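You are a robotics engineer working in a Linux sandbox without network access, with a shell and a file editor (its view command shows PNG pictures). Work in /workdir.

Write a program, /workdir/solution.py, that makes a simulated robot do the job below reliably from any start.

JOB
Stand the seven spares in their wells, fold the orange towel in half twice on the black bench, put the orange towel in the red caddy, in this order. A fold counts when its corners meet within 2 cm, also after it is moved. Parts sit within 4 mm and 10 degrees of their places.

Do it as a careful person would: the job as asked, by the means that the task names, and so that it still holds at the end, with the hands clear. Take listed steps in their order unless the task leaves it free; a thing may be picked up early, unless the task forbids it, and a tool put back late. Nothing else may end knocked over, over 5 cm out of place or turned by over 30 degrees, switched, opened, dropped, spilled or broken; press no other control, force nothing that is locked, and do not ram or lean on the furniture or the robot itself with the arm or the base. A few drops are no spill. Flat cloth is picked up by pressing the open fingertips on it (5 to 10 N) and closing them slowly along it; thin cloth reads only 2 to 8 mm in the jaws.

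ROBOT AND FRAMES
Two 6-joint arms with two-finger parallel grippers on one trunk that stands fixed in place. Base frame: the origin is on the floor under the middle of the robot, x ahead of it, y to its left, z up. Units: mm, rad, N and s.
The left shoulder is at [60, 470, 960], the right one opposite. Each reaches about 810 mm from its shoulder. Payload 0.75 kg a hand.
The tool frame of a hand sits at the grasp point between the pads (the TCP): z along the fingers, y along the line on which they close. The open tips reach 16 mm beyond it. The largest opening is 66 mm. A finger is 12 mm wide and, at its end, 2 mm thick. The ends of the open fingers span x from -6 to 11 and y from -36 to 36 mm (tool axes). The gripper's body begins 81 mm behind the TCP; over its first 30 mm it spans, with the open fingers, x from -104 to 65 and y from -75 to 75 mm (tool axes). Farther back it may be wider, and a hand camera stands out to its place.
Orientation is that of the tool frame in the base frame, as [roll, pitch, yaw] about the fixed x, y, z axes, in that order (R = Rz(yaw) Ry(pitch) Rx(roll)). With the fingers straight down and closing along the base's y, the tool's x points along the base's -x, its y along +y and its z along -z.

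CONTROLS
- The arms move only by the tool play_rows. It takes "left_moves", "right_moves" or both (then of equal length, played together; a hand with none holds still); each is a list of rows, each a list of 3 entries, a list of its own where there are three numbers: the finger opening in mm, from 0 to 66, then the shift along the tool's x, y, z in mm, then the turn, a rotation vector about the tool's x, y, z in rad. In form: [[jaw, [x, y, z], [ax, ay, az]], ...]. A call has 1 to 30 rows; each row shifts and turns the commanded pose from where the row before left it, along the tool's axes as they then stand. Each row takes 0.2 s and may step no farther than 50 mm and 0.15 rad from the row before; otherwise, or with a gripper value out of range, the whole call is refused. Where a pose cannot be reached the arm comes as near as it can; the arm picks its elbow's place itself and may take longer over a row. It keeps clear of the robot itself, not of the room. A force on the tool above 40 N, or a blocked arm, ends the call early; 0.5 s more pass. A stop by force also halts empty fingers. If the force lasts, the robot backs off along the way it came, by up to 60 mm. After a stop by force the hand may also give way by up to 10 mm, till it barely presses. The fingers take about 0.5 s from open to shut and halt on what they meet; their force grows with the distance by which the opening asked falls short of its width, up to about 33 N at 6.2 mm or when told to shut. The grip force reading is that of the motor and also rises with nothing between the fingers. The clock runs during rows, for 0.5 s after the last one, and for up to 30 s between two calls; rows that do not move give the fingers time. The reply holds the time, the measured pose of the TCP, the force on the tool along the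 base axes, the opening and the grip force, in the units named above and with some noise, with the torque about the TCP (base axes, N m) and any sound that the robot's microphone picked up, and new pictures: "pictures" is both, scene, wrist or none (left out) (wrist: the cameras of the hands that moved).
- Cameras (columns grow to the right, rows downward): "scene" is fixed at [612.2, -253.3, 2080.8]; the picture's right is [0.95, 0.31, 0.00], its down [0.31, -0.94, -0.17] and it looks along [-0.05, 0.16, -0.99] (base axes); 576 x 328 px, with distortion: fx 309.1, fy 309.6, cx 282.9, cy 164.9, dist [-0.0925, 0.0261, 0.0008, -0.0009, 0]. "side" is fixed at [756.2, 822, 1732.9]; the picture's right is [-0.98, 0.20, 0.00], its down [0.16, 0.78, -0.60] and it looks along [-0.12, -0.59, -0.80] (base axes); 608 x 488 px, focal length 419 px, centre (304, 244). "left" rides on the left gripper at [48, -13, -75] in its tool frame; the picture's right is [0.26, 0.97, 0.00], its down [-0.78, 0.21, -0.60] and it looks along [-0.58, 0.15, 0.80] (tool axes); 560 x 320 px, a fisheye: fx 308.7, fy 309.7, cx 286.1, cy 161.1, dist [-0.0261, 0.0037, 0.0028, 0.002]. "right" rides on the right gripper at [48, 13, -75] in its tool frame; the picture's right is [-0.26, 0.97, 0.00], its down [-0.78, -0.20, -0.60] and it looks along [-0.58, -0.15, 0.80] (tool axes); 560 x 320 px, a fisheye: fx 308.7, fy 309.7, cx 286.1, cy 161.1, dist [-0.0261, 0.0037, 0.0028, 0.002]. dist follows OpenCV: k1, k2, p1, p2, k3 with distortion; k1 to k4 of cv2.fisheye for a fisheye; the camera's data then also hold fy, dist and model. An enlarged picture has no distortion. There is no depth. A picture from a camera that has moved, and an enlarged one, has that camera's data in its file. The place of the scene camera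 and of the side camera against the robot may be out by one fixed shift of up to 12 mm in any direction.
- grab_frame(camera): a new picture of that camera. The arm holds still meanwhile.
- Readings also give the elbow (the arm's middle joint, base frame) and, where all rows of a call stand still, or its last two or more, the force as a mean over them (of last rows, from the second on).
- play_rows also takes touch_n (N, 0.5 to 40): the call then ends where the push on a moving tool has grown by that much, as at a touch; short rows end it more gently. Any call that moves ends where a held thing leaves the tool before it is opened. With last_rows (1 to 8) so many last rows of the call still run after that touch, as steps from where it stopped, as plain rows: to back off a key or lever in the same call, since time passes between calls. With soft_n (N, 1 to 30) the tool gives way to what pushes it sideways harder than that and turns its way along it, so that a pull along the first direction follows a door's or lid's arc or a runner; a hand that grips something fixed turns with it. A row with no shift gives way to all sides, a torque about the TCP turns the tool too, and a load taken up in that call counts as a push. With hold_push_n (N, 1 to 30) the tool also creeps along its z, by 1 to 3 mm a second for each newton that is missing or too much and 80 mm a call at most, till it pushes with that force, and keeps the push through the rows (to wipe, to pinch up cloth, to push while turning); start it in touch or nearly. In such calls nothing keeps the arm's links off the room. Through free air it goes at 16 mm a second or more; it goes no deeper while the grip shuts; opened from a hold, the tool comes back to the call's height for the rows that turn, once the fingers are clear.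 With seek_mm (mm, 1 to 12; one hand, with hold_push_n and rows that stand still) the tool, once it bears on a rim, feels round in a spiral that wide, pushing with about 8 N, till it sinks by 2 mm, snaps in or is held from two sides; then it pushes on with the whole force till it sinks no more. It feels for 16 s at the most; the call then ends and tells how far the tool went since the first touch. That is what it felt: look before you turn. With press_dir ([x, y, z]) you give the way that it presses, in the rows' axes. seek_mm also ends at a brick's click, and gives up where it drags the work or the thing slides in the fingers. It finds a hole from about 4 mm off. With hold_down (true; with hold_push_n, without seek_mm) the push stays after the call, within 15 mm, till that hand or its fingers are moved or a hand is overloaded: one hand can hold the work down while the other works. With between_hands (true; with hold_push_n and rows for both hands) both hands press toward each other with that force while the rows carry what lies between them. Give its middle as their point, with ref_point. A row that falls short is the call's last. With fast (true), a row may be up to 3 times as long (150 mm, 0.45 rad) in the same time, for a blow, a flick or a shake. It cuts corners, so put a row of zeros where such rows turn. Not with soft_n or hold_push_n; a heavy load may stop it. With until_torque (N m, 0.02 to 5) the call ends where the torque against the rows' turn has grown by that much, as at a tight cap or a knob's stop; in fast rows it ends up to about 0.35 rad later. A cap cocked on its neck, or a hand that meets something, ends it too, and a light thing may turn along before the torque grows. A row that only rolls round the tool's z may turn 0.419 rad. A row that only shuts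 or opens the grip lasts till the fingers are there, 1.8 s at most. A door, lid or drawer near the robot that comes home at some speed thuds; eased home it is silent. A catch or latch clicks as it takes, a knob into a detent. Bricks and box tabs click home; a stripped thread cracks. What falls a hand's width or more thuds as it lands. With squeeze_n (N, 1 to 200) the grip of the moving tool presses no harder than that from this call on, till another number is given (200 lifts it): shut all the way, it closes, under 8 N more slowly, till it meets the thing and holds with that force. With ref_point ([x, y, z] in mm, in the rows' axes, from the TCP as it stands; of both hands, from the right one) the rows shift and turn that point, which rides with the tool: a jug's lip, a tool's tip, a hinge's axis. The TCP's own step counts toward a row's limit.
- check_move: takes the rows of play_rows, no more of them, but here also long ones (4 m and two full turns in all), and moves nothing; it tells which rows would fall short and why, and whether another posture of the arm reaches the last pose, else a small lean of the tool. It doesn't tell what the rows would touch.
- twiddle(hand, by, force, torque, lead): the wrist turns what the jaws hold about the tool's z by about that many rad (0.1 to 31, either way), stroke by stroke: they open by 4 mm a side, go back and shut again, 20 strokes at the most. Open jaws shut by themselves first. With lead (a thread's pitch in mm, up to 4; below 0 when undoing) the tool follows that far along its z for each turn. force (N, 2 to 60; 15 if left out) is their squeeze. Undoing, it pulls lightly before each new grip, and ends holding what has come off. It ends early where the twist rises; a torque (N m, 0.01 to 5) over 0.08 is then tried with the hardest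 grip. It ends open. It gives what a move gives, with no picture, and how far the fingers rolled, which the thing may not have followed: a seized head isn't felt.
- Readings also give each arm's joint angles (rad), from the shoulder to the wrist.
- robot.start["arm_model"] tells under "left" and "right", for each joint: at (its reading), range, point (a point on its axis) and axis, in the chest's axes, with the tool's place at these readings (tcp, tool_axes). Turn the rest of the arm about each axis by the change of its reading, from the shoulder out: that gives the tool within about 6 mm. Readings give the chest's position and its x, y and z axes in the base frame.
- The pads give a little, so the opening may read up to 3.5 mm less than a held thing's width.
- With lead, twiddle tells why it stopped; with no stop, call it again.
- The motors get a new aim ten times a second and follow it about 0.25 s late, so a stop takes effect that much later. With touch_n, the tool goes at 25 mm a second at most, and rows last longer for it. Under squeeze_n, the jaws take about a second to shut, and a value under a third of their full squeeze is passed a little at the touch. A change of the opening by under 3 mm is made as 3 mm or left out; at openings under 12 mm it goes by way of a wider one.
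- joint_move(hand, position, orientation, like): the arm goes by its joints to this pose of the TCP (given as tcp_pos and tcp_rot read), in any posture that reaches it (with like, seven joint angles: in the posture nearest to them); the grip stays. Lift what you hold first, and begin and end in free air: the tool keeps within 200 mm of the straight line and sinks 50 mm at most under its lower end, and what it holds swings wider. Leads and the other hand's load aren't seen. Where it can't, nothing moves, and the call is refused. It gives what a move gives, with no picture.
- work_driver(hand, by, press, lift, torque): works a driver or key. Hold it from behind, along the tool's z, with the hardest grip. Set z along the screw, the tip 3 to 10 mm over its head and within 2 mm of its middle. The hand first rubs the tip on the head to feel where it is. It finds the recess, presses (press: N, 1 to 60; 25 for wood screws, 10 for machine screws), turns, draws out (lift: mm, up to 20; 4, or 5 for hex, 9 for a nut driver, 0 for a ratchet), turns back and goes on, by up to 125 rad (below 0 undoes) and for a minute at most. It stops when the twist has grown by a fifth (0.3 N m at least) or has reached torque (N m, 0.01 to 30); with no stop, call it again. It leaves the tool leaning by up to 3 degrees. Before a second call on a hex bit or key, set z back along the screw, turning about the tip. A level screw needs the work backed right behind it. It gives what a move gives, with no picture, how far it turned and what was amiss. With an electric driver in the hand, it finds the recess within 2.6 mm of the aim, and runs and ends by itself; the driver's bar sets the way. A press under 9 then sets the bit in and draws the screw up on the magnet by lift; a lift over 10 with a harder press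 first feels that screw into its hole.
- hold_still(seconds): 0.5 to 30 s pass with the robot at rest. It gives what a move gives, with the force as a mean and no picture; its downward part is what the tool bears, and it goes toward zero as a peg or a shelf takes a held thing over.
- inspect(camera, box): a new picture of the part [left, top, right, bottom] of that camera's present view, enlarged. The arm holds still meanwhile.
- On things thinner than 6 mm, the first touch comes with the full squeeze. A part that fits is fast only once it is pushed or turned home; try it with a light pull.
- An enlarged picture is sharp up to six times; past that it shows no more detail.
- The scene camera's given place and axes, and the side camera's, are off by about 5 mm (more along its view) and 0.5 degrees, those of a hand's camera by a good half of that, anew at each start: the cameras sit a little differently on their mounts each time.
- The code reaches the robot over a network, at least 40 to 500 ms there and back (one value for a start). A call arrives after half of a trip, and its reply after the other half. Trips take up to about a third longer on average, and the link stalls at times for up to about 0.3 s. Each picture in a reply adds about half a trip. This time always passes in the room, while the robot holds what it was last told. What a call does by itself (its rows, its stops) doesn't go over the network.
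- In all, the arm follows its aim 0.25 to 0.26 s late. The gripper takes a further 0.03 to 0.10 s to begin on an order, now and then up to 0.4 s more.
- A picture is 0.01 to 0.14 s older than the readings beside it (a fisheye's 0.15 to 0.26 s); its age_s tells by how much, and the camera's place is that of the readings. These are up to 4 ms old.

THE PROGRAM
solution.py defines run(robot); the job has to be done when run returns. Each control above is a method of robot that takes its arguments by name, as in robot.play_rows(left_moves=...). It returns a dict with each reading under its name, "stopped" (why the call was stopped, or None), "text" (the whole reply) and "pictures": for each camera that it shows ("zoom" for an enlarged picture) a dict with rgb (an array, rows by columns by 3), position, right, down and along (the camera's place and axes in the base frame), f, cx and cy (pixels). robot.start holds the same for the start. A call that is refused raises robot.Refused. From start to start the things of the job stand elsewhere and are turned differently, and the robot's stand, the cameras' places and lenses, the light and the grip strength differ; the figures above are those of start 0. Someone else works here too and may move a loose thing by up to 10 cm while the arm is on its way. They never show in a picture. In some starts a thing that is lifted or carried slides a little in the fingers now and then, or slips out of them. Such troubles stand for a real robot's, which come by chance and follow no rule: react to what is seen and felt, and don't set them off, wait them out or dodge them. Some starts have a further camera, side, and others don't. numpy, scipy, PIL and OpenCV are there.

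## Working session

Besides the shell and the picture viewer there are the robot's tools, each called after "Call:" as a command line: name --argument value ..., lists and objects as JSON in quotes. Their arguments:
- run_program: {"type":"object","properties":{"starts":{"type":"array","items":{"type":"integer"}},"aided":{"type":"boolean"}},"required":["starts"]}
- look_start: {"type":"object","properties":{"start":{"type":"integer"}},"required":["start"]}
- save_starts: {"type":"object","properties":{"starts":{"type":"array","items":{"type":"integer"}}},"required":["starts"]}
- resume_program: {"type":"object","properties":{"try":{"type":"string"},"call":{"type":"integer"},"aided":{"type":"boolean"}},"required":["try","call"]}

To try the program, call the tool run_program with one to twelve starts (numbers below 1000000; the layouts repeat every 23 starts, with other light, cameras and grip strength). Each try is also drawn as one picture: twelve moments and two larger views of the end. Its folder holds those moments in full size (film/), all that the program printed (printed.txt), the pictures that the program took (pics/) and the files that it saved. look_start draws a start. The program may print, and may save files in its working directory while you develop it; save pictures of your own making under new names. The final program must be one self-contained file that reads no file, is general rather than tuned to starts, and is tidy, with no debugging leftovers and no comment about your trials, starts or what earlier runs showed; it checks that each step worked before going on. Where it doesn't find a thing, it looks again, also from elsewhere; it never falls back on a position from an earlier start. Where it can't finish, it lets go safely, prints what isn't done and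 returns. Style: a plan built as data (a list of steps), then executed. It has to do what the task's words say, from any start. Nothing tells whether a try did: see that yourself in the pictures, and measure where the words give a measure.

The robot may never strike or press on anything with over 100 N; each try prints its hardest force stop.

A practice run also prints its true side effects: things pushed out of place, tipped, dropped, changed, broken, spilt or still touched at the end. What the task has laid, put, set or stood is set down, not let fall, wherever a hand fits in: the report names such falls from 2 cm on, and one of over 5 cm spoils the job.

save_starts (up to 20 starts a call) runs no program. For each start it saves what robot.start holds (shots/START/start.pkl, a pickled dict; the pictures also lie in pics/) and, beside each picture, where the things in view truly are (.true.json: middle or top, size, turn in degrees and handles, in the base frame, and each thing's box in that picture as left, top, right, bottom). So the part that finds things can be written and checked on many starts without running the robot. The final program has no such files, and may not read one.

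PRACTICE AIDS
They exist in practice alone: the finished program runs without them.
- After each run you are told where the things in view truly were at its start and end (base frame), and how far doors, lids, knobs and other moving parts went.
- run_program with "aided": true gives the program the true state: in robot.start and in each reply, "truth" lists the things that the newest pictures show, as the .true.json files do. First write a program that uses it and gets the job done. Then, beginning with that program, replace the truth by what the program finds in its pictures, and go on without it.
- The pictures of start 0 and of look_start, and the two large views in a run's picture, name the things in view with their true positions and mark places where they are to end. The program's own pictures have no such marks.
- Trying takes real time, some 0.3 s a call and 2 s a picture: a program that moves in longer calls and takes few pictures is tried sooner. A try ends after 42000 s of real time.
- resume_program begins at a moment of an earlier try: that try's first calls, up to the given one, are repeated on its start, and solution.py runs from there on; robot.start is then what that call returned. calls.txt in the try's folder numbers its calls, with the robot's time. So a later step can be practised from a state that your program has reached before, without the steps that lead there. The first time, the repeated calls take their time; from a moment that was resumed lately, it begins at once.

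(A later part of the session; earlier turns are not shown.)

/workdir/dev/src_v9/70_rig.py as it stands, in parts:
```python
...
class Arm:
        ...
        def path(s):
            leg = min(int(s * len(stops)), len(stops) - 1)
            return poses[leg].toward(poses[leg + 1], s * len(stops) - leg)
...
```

View /workdir/runs/178_start367/film.png

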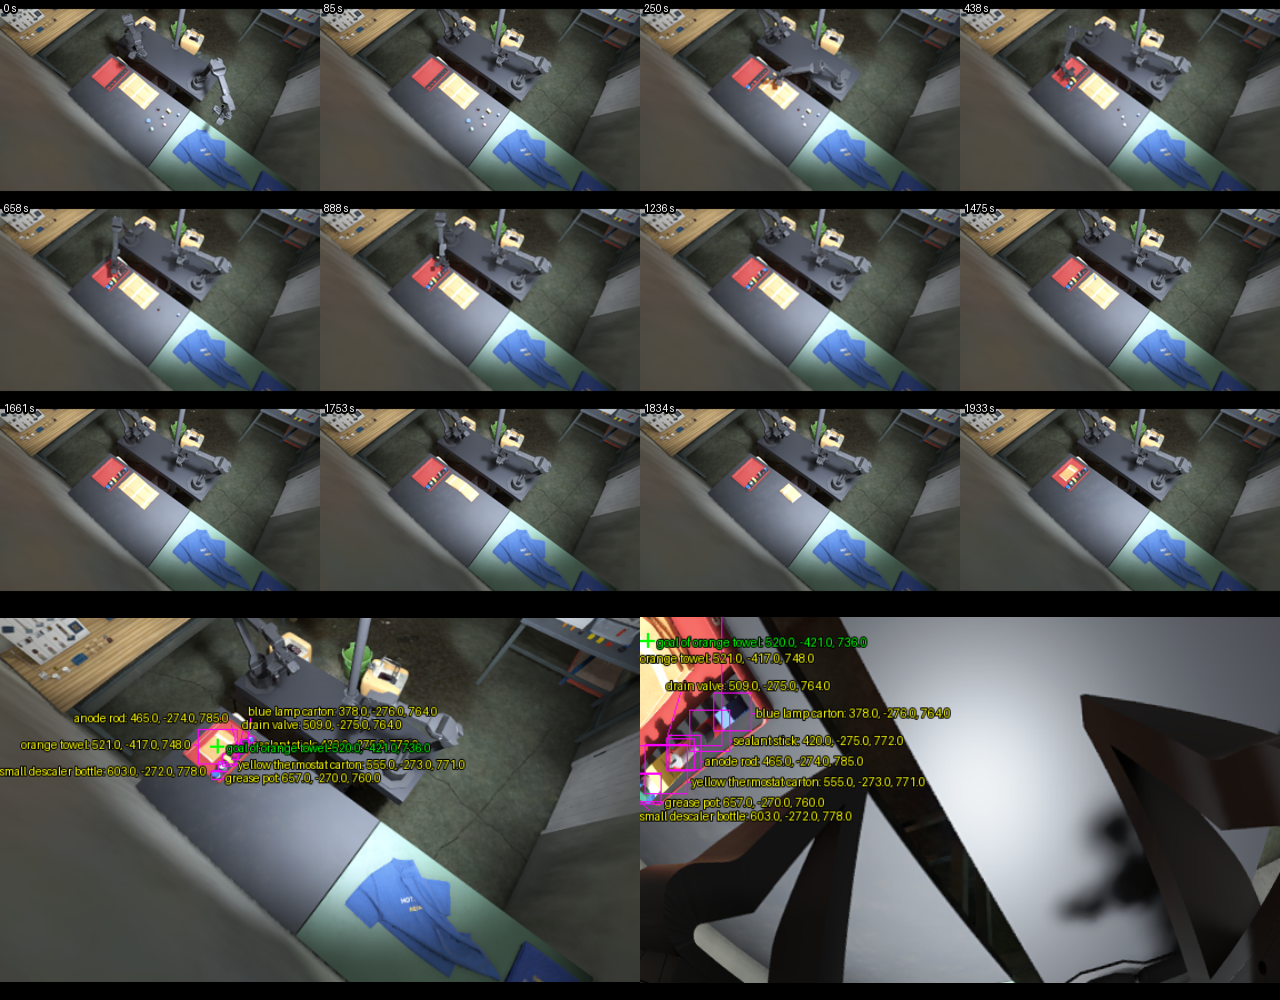

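```bash
cd /workdir && ls src dev | head -120 && grep -n "seated again\|isn't where it was seen" solution.py && wc -l runs/178_start367/calls.txt && ls runs/178_start367/pics | grep png | tr '\n' ' '
```

```text
dev:
cal.pkl
cal2.pkl
cal3.pkl
ckl.py
counter
dry.py
e.py
e70.py
e71.py
e72.py
ed.py
ev.sh
f1.pkl
fin.py
final.py
final_v1.py
final_v2.py
final_v3.py
final_v4.py
final_v8.py
final_v9.py
fits.py
h1.py
h2.py
h3.py
h4.py
h5.py
h6.py
h7.py
halves.pkl
heldfits.pkl
hv.py
hw.py
hx.py
kin0.py
lib.py
lint.py
lyingset.pkl
mont.py
pm.py
pp.py
pq.py
r174
raw.py
replay.py
rp.py
sh2.py
sh3.py
sh4.py
show.py
sm.py
src_v3
src_v4
src_v5
src_v6
src_v7
src_v8
src_v9
st.py
sum.py
t.py
t1.py
t10.py
t100.py
t101.py
t102.py
t103.py
t104.py
t105.py
t106.py
t107.py
t108.py
t109.py
t11.py
t110.py
t111.py
t112.py
t12.py
t120.py
t121.py
t122.py
t123.py
t124.py
t125.py
t13.py
t14.py
t15.py
t16.py
t2.py
t20.py
t21.py
t22.py
t23.py
t24.py
t25.py
t26.py
t27.py
t28.py
t29.py
t3.py
t30.py
t31.py
t32.py
t33.py
t34.py
t35.py
t36.py
t37.py
t38.py
t39.py
t4.py
t40.py
t41.py
t42.py
t43.py
t5.py
t50.py
t51.py
t52.py
2036:        give_up_place(work, name, f"the {name} isn't where it was seen")
2150:        raise Mishap("the caddy isn't where it was seen")
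2245:        raise Mishap(f"the {' and the '.join(amiss)} had to be seated again")
2298:        raise Mishap("the towel isn't where it was seen")
1063 runs/178_start367/calls.txt
000_left.png 000_right.png 000_scene.png 000_side.png 003_scene.png 004_zoom.png 005_scene.png 006_scene.png 007_zoom.png 008_zoom.png 011_right.png 014_zoom.png 017_right.png 020_right.png 023_right.png 025_right.png 029_left.png 032_zoom.png 035_zoom.png 037_zoom.png 040_left.png 043_zoom.png 046_zoom.png 047_scene.png 048_zoom.png 049_zoom.png 050_zoom.png 051_zoom.png 052_zoom.png 053_zoom.png 054_zoom.png 055_zoom.png 056_zoom.png 058_zoom.png 059_zoom.png 062_left.png 072_left.png 077_left.png 085_left.png 088_zoom.png 089_scene.png 090_zoom.png 091_zoom.png 092_zoom.png 093_zoom.png 094_zoom.png 096_right.png 1008_scene.png 1009_zoom.png 1011_left.png 1014_right.png 1025_left.png 1026_right.png 1033_scene.png 1034_zoom.png 1035_scene.png 1036_zoom.png 103_right.png 1047_scene.png 1048_zoom.png 1049_scene.png 1050_zoom.png 1052_left.png 1059_left.png 1062_zoom.png 1069_scene.png 1070_zoom.png 1071_scene.png 1072_zoom.png 1073_zoom.png 1074_scene.png 1075_zoom.png 1077_right.png 1084_right.png 108_right.png 1095_scene.png 1096_zoom.png 1097_scene.png 1098_zoom.png 1100_right.png 1102_right.png 1104_right.png 1108_right.png 1112_right.png 1114_right.png 1116_right.png 111_right.png 123_right.png 126_zoom.png 127_scene.png 128_zoom.png 129_zoom.png 131_left.png 139_left.png 144_left.png 152_left.png 154_zoom.png 155_scene.png 156_zoom.png 157_zoom.png 158_zoom.png 159_zoom.png 161_right.png 164_right.png 171_right.png 176_right.png 178_right.png 197_right.png 200_zoom.png 201_scene.png 202_zoom.png 203_zoom.png 205_left.png 208_left.png 215_left.png 219_left.png 227_left.png 229_zoom.png 230_scene.png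 231_zoom.png 232_zoom.png 233_zoom.png 234_zoom.png 236_right.png 245_right.png 249_right.png 251_right.png 267_right.png 269_zoom.png 270_scene.png 271_zoom.png 272_zoom.png 274_left.png 277_left.png 283_left.png 288_left.png 295_left.png 298_zoom.png 299_scene.png 300_zoom.png 301_zoom.png 302_zoom.png 303_zoom.png 305_right.png 313_right.png 318_right.png 320_right.png 336_right.png 338_zoom.png 339_scene.png 340_zoom.png 341_zoom.png 343_left.png 346_left.png 351_left.png 356_left.png 363_left.png 365_zoom.png 366_scene.png 367_zoom.png 368_zoom.png 369_zoom.png 370_zoom.png 372_right.png 375_right.png 380_right.png 384_right.png 387_right.png 401_right.png 403_zoom.png 404_scene.png 405_zoom.png 406_zoom.png 408_left.png 411_left.png 416_left.png 420_left.png 428_left.png 430_zoom.png 431_scene.png 432_zoom.png 433_zoom.png 434_zoom.png 436_right.png 439_right.png 444_right.png 448_right.png 450_right.png 464_right.png 466_zoom.png 467_scene.png 468_zoom.png 469_zoom.png 471_left.png 474_left.png 479_left.png 483_left.png 491_left.png 493_zoom.png 494_scene.png 495_zoom.png 496_zoom.png 498_right.png 501_right.png 507_right.png 511_right.png 513_right.png 522_right.png 533_right.png 548_right.png 551_right.png 561_right.png 564_right.png 578_right.png 591_right.png 594_right.png 604_right.png 606_zoom.png 608_right.png 610_right.png 612_right.png 617_right.png 621_right.png 623_right.png 625_right.png 627_zoom.png 628_scene.png 629_zoom.png 630_zoom.png 631_zoom.png 632_zoom.png 633_zoom.png 634_zoom.png 635_zoom.png 636_zoom.png 637_zoom.png 638_zoom.png 639_zoom.png 640_zoom.png 642_right.png 646_zoom.png 648_right.png 650_right.png 652_right.png 654_right.png 658_right.png 660_right.png 662_right.png 665_zoom.png 666_scene.png 667_zoom.png 668_zoom.png 669_zoom.png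 670_zoom.png 671_zoom.png 672_zoom.png 673_zoom.png 674_zoom.png 675_zoom.png 676_zoom.png 677_zoom.png 679_right.png 682_left.png 684_left.png 686_left.png 689_right.png 691_right.png 693_right.png 695_right.png 698_zoom.png 699_zoom.png 700_zoom.png 701_zoom.png 702_zoom.png 703_zoom.png 704_zoom.png 705_zoom.png 706_zoom.png 707_zoom.png 709_right.png 712_right.png 718_right.png 722_right.png 724_right.png 738_right.png 743_zoom.png 745_right.png 747_right.png 749_right.png 753_right.png 757_right.png 759_right.png 761_right.png 763_zoom.png 764_scene.png 765_zoom.png 766_zoom.png 767_zoom.png 768_zoom.png 769_zoom.png 770_zoom.png 771_zoom.png 772_zoom.png 773_zoom.png 774_zoom.png 775_zoom.png 776_zoom.png 778_right.png 781_left.png 783_left.png 785_left.png 788_right.png 790_right.png 792_right.png 794_right.png 796_right.png 798_zoom.png 799_zoom.png 800_zoom.png 801_zoom.png 802_zoom.png 803_zoom.png 805_zoom.png 806_zoom.png 807_zoom.png 808_zoom.png 810_right.png 813_right.png 818_right.png 821_right.png 823_right.png 836_right.png 848_right.png 854_right.png 856_zoom.png 857_scene.png 858_zoom.png 859_zoom.png 860_zoom.png 861_zoom.png 862_zoom.png 863_zoom.png 864_zoom.png 865_zoom.png 866_zoom.png 867_zoom.png 868_zoom.png 869_zoom.png 871_right.png 874_right.png 878_right.png 881_right.png 888_right.png 890_zoom.png 891_scene.png 892_zoom.png 893_zoom.png 895_right.png 898_right.png 902_right.png 906_right.png 913_right.png 915_zoom.png 916_scene.png 917_zoom.png 918_zoom.png 920_right.png 923_right.png 928_right.png 932_right.png 939_right.png 941_zoom.png 942_scene.png 943_zoom.png 944_zoom.png 946_right.png 949_right.png 953_right.png 957_right.png 959_right.png 975_right.png 979_zoom.png 981_right.png 983_right.png 985_right.png 987_right.png 989_right.png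 991_right.png 994_right.png 996_scene.png 997_zoom.png 
```

```bash
cd /workdir && sed -n 2010,2260p solution.py
```

```text
    whole.hidden = None

    def slid(slide, tilt, pivot=Pose(), hold=work.held):
        anchor = (tool * pivot * Pose(R=turn([0, tilt, 0])) * pivot.inverse() * hold).shifted(-UP * slide)
        freedom = carried(anchor.p - tool.p) @ in_axes(tool.R) @ np.diag([2.0, 1.5, 1.5, 0.015, 0.035, 0.03])
        return fit_spare(whole, shape, anchor, freedom)

    def odds(fit):
        turned = min(length(fit.pose.minus(tool * hold)[3:]) for hold in (work.held, work.as_taken))
        return fit.likeness + 0.02 if fit is fits[0] else fit.likeness / (1.1 + 0.6 * min(turned, 0.7))

    fits = [slid(slide, tilt) for slide in (0, 3, 6, 12, 19, 26, 33, -6, -12) for tilt in (0, -0.12, 0.12)]
    fits += [slid(slide, 0, hold=work.as_taken) for slide in (-3, 0, 3, 6, 9)]
    if not likeliest(fits, 0.38 if shape.round else 0.55):
        fits += [slid(slide, tilt) for slide in (0, 7) for tilt in np.arange(-1.5, 1.6, 0.15)]
        fits += [slid(slide, tilt, Pose(work.held.p)) for slide in (0, 7) for tilt in np.arange(-0.6, 0.65, 0.1)]
    best = max(fits, key=odds)
    if best.likeness > LIKELY:
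        work.held = tool.inverse() * best.pose
    hide_behind(view, shape, best.pose)


def sight_grasp(work):
    """Looks at the spare that is to be taken and returns the hand's pose for that."""
    _, arm, name, grasp, start, _ = work.hop
    if not sight_spare(work, arm, name, 24):
        give_up_place(work, name, f"the {name} isn't where it was seen")
    tool = work.spares[name] * grasp
    if length(tool.minus(start * grasp) * [1, 1, 1, 50, 50, 50]) > 20 or arm.ease(tool) < LEAST_EASE - 0.02:
        work.misses.append((name, SPARES[name].middle(start)))
        raise Mishap(f"the {name} lies otherwise than it seemed")
    return tool


def just_over(work, tool):
    """The pose over a grasp at which the fingertips clear the spare."""
    name = work.hop.name
    return work.hop.arm.raised(tool, SPARES[name].top(work.spares[name]) + 28 - tool.p[2])


def pick_up(work, hop):
    """Looks at the spare from close by, takes it and lifts it a little."""
    rig, arm, name, shape = work.rig, hop.arm, hop.name, SPARES[hop.name]
    work.hop, work.spares[name], arm.jaw = hop, hop.start, jaw_for(shape, hop.grasp)
    travel(work, arm, viewpoint(work, arm, hop.start * hop.grasp, shape.middle(hop.start)))
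    tool = sight_grasp(work)
    travel(work, arm, just_over(work, tool))
    if tool.R[2, 0] > -0.25:
        tool = sight_grasp(work)
    rig.follow({arm: arm.swing_to(just_over(work, tool), tool)}, 60.0)
    rig.settle({arm: tool}, 2.0, 2)
    work.verified.add(name)
    rig.grip([arm], 0.0, squeeze_n=25 if shape.round else 14)
    if not 2 < arm.width < width_in(shape, hop.grasp) + 4:
        give_up_place(work, name, f"the fingers missed the {name}")
    grasp = squared(shape, work.spares[name].inverse() * arm.pose)
    work.held, arm.least_width = grasp.inverse(), min(0.5 * arm.width, 12)
    work.held.p[1] -= work.held(UP * grasp.p[2])[1]
    work.as_taken = work.held
    rig.line(arm, arm.raised(tool, 32), 80.0, rest=2)
    check_hold(work, rig.look(arm))


def let_go(work):
    """Opens the fingers round a spare that rests, and lifts them clear of it."""
    rig, arm, name, shape = work.rig, work.hop.arm, work.hop.name, SPARES[work.hop.name]
    work.spares[name], work.held, tool = arm.pose * work.held, None, arm.pose
    rig.grip([arm], jaw_for(shape, work.hop.grasp), 2)
    rig.line(arm, just_over(work, tool), 70.0, rest=0)
    travel(work, arm, viewpoint(work, arm, tool, shape.middle(work.spares[name])))


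def misplacement(work, place):
    """How far the held spare is from this pose."""
    return (work.hop.arm.pose * work.held).minus(place)


def check_load(work, place):
    """Looks whether the spare can be put on a place as it is now held, and returns the picture."""
    arm, name, view = work.hop.arm, work.hop.name, work.rig.look(work.hop.arm)
    check_hold(work, view)
    tool = place * work.held.inverse()
    if arm.ease(tool) < LEAST_EASE - 0.02 or clearance(work, arm, tool, hand_boxes(arm.width), obstacles(work, name)) < -4:
        raise Mishap(f"the {name} slid in the fingers")
    return view


def carry_over(work, place, height):
    """Takes the held spare to this height over a place and returns a picture of it there."""
    travel(work, work.hop.arm, work.hop.arm.raised(place * work.held.inverse(), height))
    return check_load(work, place)


def steer(work, place, height, speed):
    """Moves the held spare to a height over a place."""
    arm = work.hop.arm
    foot = (arm.goal * work.held).nudged(-misplacement(work, place)).shifted(UP * height)
    work.rig.line(arm, foot * work.held.inverse(), speed, rest=2)


def inch(work, aside, drop):
    """Lowers the held spare and swings its foot aside from the wrist, whose joints stick least."""
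    arm, goal = work.hop.arm, work.hop.arm.goal
    wrist = Pose(goal(-UP * arm.link.hand))
    lever = goal(work.held.p) - wrist.p
    swing = np.cross(UP, aside) / lever[2]
    pose = wrist * Pose(R=turn(swing)) * wrist.inverse() * goal
    work.rig.line(arm, pose.shifted(-UP * (drop + np.cross(swing, lever)[2])), 30.0, rest=0, touching=True)


def feel_in(work, place):
    """Lowers the held spare in small steps, keeping it over a well; tells whether its foot passed the rim."""
    arm, free = work.hop.arm, work.hop.arm.force[2]
    for step in range(14):
        error = misplacement(work, place)[:3]
        if error[2] < WELL_DEPTH - 5:
            return True
        if arm.force[2] > free + 5:
            return False
        aligned = length(error[:2]) < 0.7 + 0.1 * step or abs(error[2] - WELL_DEPTH - 1) > 3.5
        inch(work, -0.8 * at_height(error, 0) * (error[2] > WELL_DEPTH - 2), 2.5 * aligned)
    return False


def set_down(work, place):
    """Carries the held spare to a free place and lets it go once it bears."""
    rig, arm, name = work.rig, work.hop.arm, work.hop.name
    carry_over(work, place, 30)
    steer(work, place, 6, 50.0)
    rig.press(arm, 2.5, 7)
    let_go(work)
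    fit = sight_spare(work, arm, name, 70)
    if not fit or abs(math.acos(min(fit.pose.R[2, 2], 1)) - math.acos(min(place.R[2, 2], 1))) > 0.06:
        work.bad_spots.append(place.p)


def sight_well(work, view, near):
    """The held spare's pose in its well, as this picture shows the rack."""
    fit = Fit(view, caddy_edges, work.caddy, work.survey.freedom(view, work.caddy.p, work.caddy_key, loose(1, 1, 0.5)))
    if fit.score < 0.1 + 0.04 * min(fit.strain, 2.5):
        raise Mishap("the caddy isn't where it was seen")
    return nearest_twin(SPARES[work.hop.name], seat_of(fit.pose, work.hop.name), near)


def insert(work):
    """Carries the held spare to its well, feels it in and lets it go once it stands on the well's floor."""
    rig, arm, name = work.rig, work.hop.arm, work.hop.name
    place = sight_well(work, carry_over(work, work.hop.goal, WELL_DEPTH + 26), work.hop.goal)
    for attempt in range(12):
        steer(work, place, WELL_DEPTH + 8, 40.0)
        place = sight_well(work, check_load(work, place), place)
        upright = length(misplacement(work, place)[3:]) < 0.07 + 0.01 * attempt
        if upright and feel_in(work, place.shifted(0.7 * math.sqrt(max(attempt - 1, 0)) * level(2.4 * attempt))):
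            inch(work, np.zeros(3), misplacement(work, place)[2] - 8)
            rig.press(arm, 3, 7)
            if misplacement(work, place)[2] > 3:
                check_hold(work, rig.look(arm))
            if misplacement(work, place)[2] < 5 + attempt / 4:
                let_go(work)
                confirm_seat(work, rig.look(arm), name)
                return
        rig.line(arm, arm.pose.shifted(UP * (WELL_DEPTH + 18 - misplacement(work, place)[2])), 50.0)
    raise Mishap(f"the {name} didn't go into its well")


def confirm_seat(work, view, name):
    """Notes whether a picture shows the spare upright and all the way down in its well."""
    seat = seat_of(work.caddy, name)
    for other in work.seated - {name}:
        if length(work.spares[other].p - view.pose.p) < length(seat.p - view.pose.p):
            hide_behind(view, SPARES[other], work.spares[other])
    fit, *proud = [fit_spare(view, SPARES[name].in_well(), seat.shifted(UP * height), loose(1.5, 1.5, 1.5, 0.025, 0.04), 0.25)
                   for height in (0, 14, WELL_DEPTH)]
    good = likeliest([fit, *proud], 1.1 * LIKELY) is fit and fit.strain < 4.5
    if good:
        work.seated.add(name)
        work.spares[name] = seat
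    else:
        work.seated.discard(name)
    return good


def inspect_seat(work, name):
    """Looks from close by whether a spare stands in its well."""
    arm, target = rack_arm(work), SPARES[name].middle(seat_of(work.caddy, name))
    arm.jaw, across_row = OPEN, heading(arm.outward(target) + 2 * work.caddy.R[:, 1]) + work.dither(0.1)
    travel(work, arm, viewpoint(work, arm, Pose(R=hand_axes(across_row)), target))
    return confirm_seat(work, work.rig.look(arm), name)


def lay_aside(work):
    """Puts the held spare down on a free spot: upright, unless it has turned too far in the fingers."""
    arm, name, shape = work.hop.arm, work.hop.name, SPARES[work.hop.name]
    spot, boxes, points = free_spot(work, name, [arm], 450), hand_boxes(jaw_for(shape, work.hop.grasp)), obstacles(work, name)
    places = [twin for rests in shape.stances.values() for rest in rests for angle in np.radians(range(0, 360, 15))
              for twin in twins(shape, spot * Pose(R=about_z(angle)) * rest)]

    def cost(place):
        tool = place * work.held.inverse()
        return min(awkwardness(work, arm, tool, boxes, points), 100 + 50 * (tool.R[2, 2] - arm.ease(tool))) - 10 * place.R[2, 2]

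    set_down(work, min(places, key=cost))


def seat_spare(work, name):
    """Brings a spare to its well, by as many carries as that takes; a neighbour that is in the way goes first."""
    for carries in range(8):
        if name in work.seated:
            return
        take_stock(work)
        seat = seat_of(work.caddy, name)
        if name in work.verified and length(work.spares.get(name, seat).p - seat.p) < 30 and inspect_seat(work, name):
            return
        if name not in work.spares:
            search_from_hands(work, name)
        apart = {other: length(pose.p - work.spares[name].p) for other, pose in work.spares.items()}
        queue = [other for other in sorted(apart, key=apart.get) if apart[other] < 150 and other not in work.seated]
        hop = next(filter(None, (next_hop(work, other, 6 + 3 * carries) for other in queue)), None)
        if not hop:
            give_up_place(work, name, f"no hand can get at the {name}")
        pick_up(work, hop)
        if length(hop.goal.p - seat_of(work.caddy, hop.name).p) < 1:
            insert(work)
        else:
            set_down(work, hop.goal)
    raise Mishap(f"the {name} isn't in its well yet")


def check_seats(work):
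    """Looks at each well, and seats a spare again that doesn't stand in it."""
    check_caddy(work)
    amiss = [name for name in SPARES if not inspect_seat(work, name)]
    for name in amiss:
        seat_spare(work, name)
    if amiss and work.attempt < 4:
        raise Mishap(f"the {' and the '.join(amiss)} had to be seated again")


def check_spares_stayed(work):
    """Looks whether the spares still stand in their wells, and draws the arms back."""
    amiss = [name for name in SPARES if not inspect_seat(work, name)]
    work.rig.park(*work.arms)
    if amiss:
        raise Mishap(f"the {' and the '.join(amiss)} can't be seen in the well")


# ---------------------------------------------------------------- handling cloth

TIP = FINGER_SECTIONS[0, 0]
LEAST_CLOTH = 1.2  # the opening under which the jaws hold no cloth
PINCH_FROM_END, PINCH_JAW, PINCH_PUSH, SLIDE_PUSH = 27.0, 50.0, 9.0, 4.0
```

```bash
cd /workdir && cat dev/pm.py && python3 dev/pm.py 4 400 178/367:498,501,507,511,513,522,533,548,551,561,564,578,591,594,604,606,608,610,612,617 && ls -la view/a.png
```

```text
"""pm.py cols width run:pic,pic,... : montage of saved pictures"""
import sys,glob,cv2,numpy as np
cols,W=int(sys.argv[1]),int(sys.argv[2]); H=W*4//7; ims=[]
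for a in sys.argv[3:]:
    r,ps=a.split(':'); d=glob.glob('/workdir/runs/%s_start%s'%tuple(r.split('/')))[0]
    for p in ps.split(','):
        im=cv2.imread(glob.glob(d+'/pics/%03d_*.png'%int(p))[0]); s=min(W/im.shape[1],H/im.shape[0]); im=cv2.resize(im,None,fx=s,fy=s,interpolation=cv2.INTER_AREA)
        o=np.zeros((H,W,3),np.uint8); o[:im.shape[0],:im.shape[1]]=im[:H,:W]; cv2.putText(o,r+':'+p,(3,12),0,.4,(0,255,0)); ims.append(o)
while len(ims)%cols: ims.append(0*ims[0])
cv2.imwrite('/workdir/view/a.png',np.vstack([np.hstack(ims[i:i+cols]) for i in range(0,len(ims),cols)]))
-rw-r--r-- 1 agent agent 2570437 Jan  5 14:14 view/a.png
```

View /workdir/view/a.png

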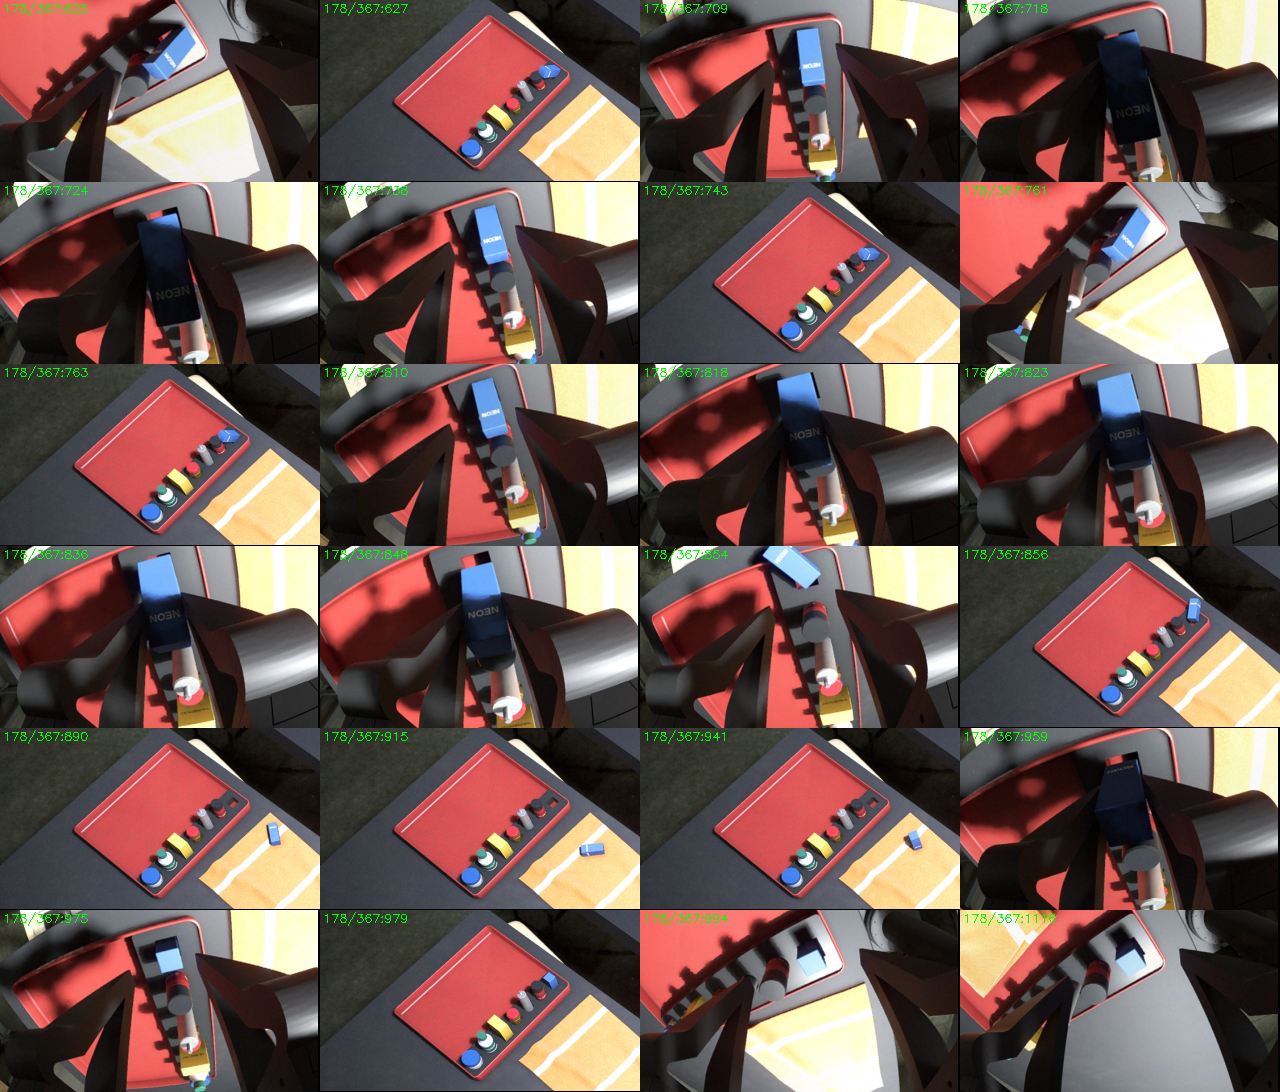

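```bash
cd /workdir && python3 dev/pm.py 4 320 178/367:625,627,709,718,724,738,743,761,763,810,818,823,836,848,854,856,890,915,941,959,975,979,994,1116 && cp view/a.png view/b367.png
```

```text
(no output)
```

View /workdir/view/b367.png

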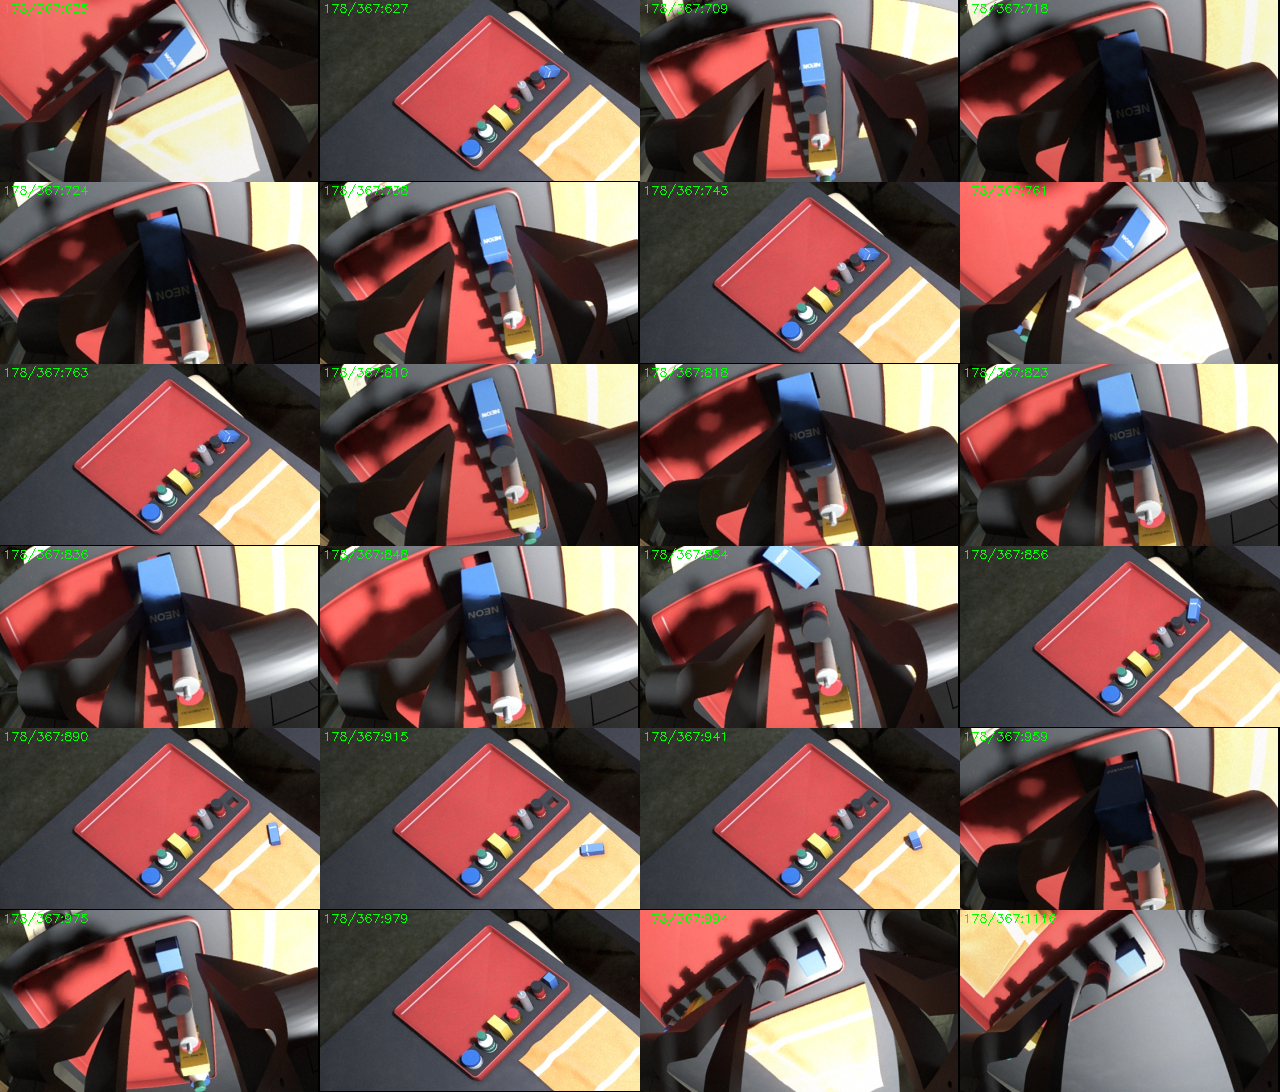

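```bash
cd /workdir && head -5 runs/178_start362/calls.txt && sed -n 60,90p runs/178_start362/calls.txt | cut -c1-200 && for s in $(seq 362 373); do echo "$s calls $(wc -l < runs/178_start$s/calls.txt) last: $(tail -1 runs/178_start$s/calls.txt | cut -c1-60) scenes $(ls runs/178_start$s/pics | grep -c 'scene.png')"; done
```

```text
1 3.9 s play_rows
2 4.3 s grab_frame
3 6.5 s inspect
4 7.5 s grab_frame
5 10.3 s grab_frame
60 135.1 s play_rows
61 135.4 s grab_frame
62 138.3 s play_rows
63 140.5 s play_rows
64 142.0 s play_rows
65 143.8 s play_rows
66 145.5 s play_rows
67 147.6 s play_rows
68 147.9 s grab_frame
69 152.0 s play_rows
70 152.3 s inspect
71 152.9 s grab_frame
72 153.7 s inspect
73 154.4 s inspect
74 154.9 s inspect
75 155.4 s inspect
76 155.9 s inspect
77 160.9 s play_rows
78 161.3 s grab_frame
79 163.2 s play_rows
80 165.3 s play_rows
81 165.6 s grab_frame
82 167.9 s play_rows
83 169.9 s play_rows
84 172.2 s play_rows
85 172.5 s grab_frame
86 174.7 s play_rows
87 178.9 s play_rows
88 180.9 s play_rows
89 181.3 s grab_frame
90 183.8 s play_rows
362 calls 609 last: 609 1150.7 s play_rows scenes 29
363 calls 632 last: 632 1167.5 s play_rows scenes 31
364 calls 639 last: 639 1023.6 s play_rows scenes 29
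365 calls 650 last: 650 1008.1 s play_rows scenes 31
366 calls 642 last: 642 1157.6 s play_rows scenes 29
367 calls 1063 last: 1063 1932.6 s play_rows scenes 36
368 calls 700 last: 700 1319.9 s play_rows scenes 32
369 calls 640 last: 640 1146.7 s play_rows scenes 29
370 calls 677 last: 677 1096.3 s play_rows scenes 30
371 calls 652 last: 652 1046.8 s play_rows scenes 29
372 calls 651 last: 651 1405.4 s play_rows scenes 30
373 calls 633 last: 633 1028.6 s play_rows scenes 29
```

```bash
cd /workdir && cat > dev/after.py <<'E'
"""after.py out run start... : the hand's picture after each let-go"""
import sys,glob,os,cv2,numpy as np
out,run=sys.argv[1:3]; rows=[]; W,H,C=180,130,9
for s in sys.argv[3:]:
    fs=sorted(glob.glob(f'/workdir/runs/{run}_start{s}/pics/*.png'),key=lambda f:int(os.path.basename(f).split('_')[0]))
    kind=[os.path.basename(f).split('_')[1][:-4] for f in fs]
    pick=[fs[i] for i in range(4,len(fs)-2) if kind[i] in('left','right') and kind[i+1]=='zoom' and kind[i+2]=='scene']
    print(s,len(pick)); ims=[]
    for f in pick:
        im=cv2.resize(cv2.imread(f)[0:230,130:450],(W,H),interpolation=cv2.INTER_AREA)
        cv2.putText(im,s+':'+os.path.basename(f)[:-4],(2,H-4),0,.38,(0,255,0)); ims.append(im)
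    while len(ims)%C: ims.append(np.zeros((H,W,3),np.uint8))
    rows+=[np.hstack(ims[i:i+C]) for i in range(0,len(ims),C)]
cv2.imwrite(out,np.vstack(rows))
E
python3 dev/after.py view/c1.png 178 362 363 364 365; python3 dev/after.py view/c2.png 178 366 368 369 370; python3 dev/after.py view/c3.png 178 371 372 373
```

```text
362 14
363 14
364 14
365 14
366 14
368 14
369 15
370 15
371 14
372 15
373 14
```

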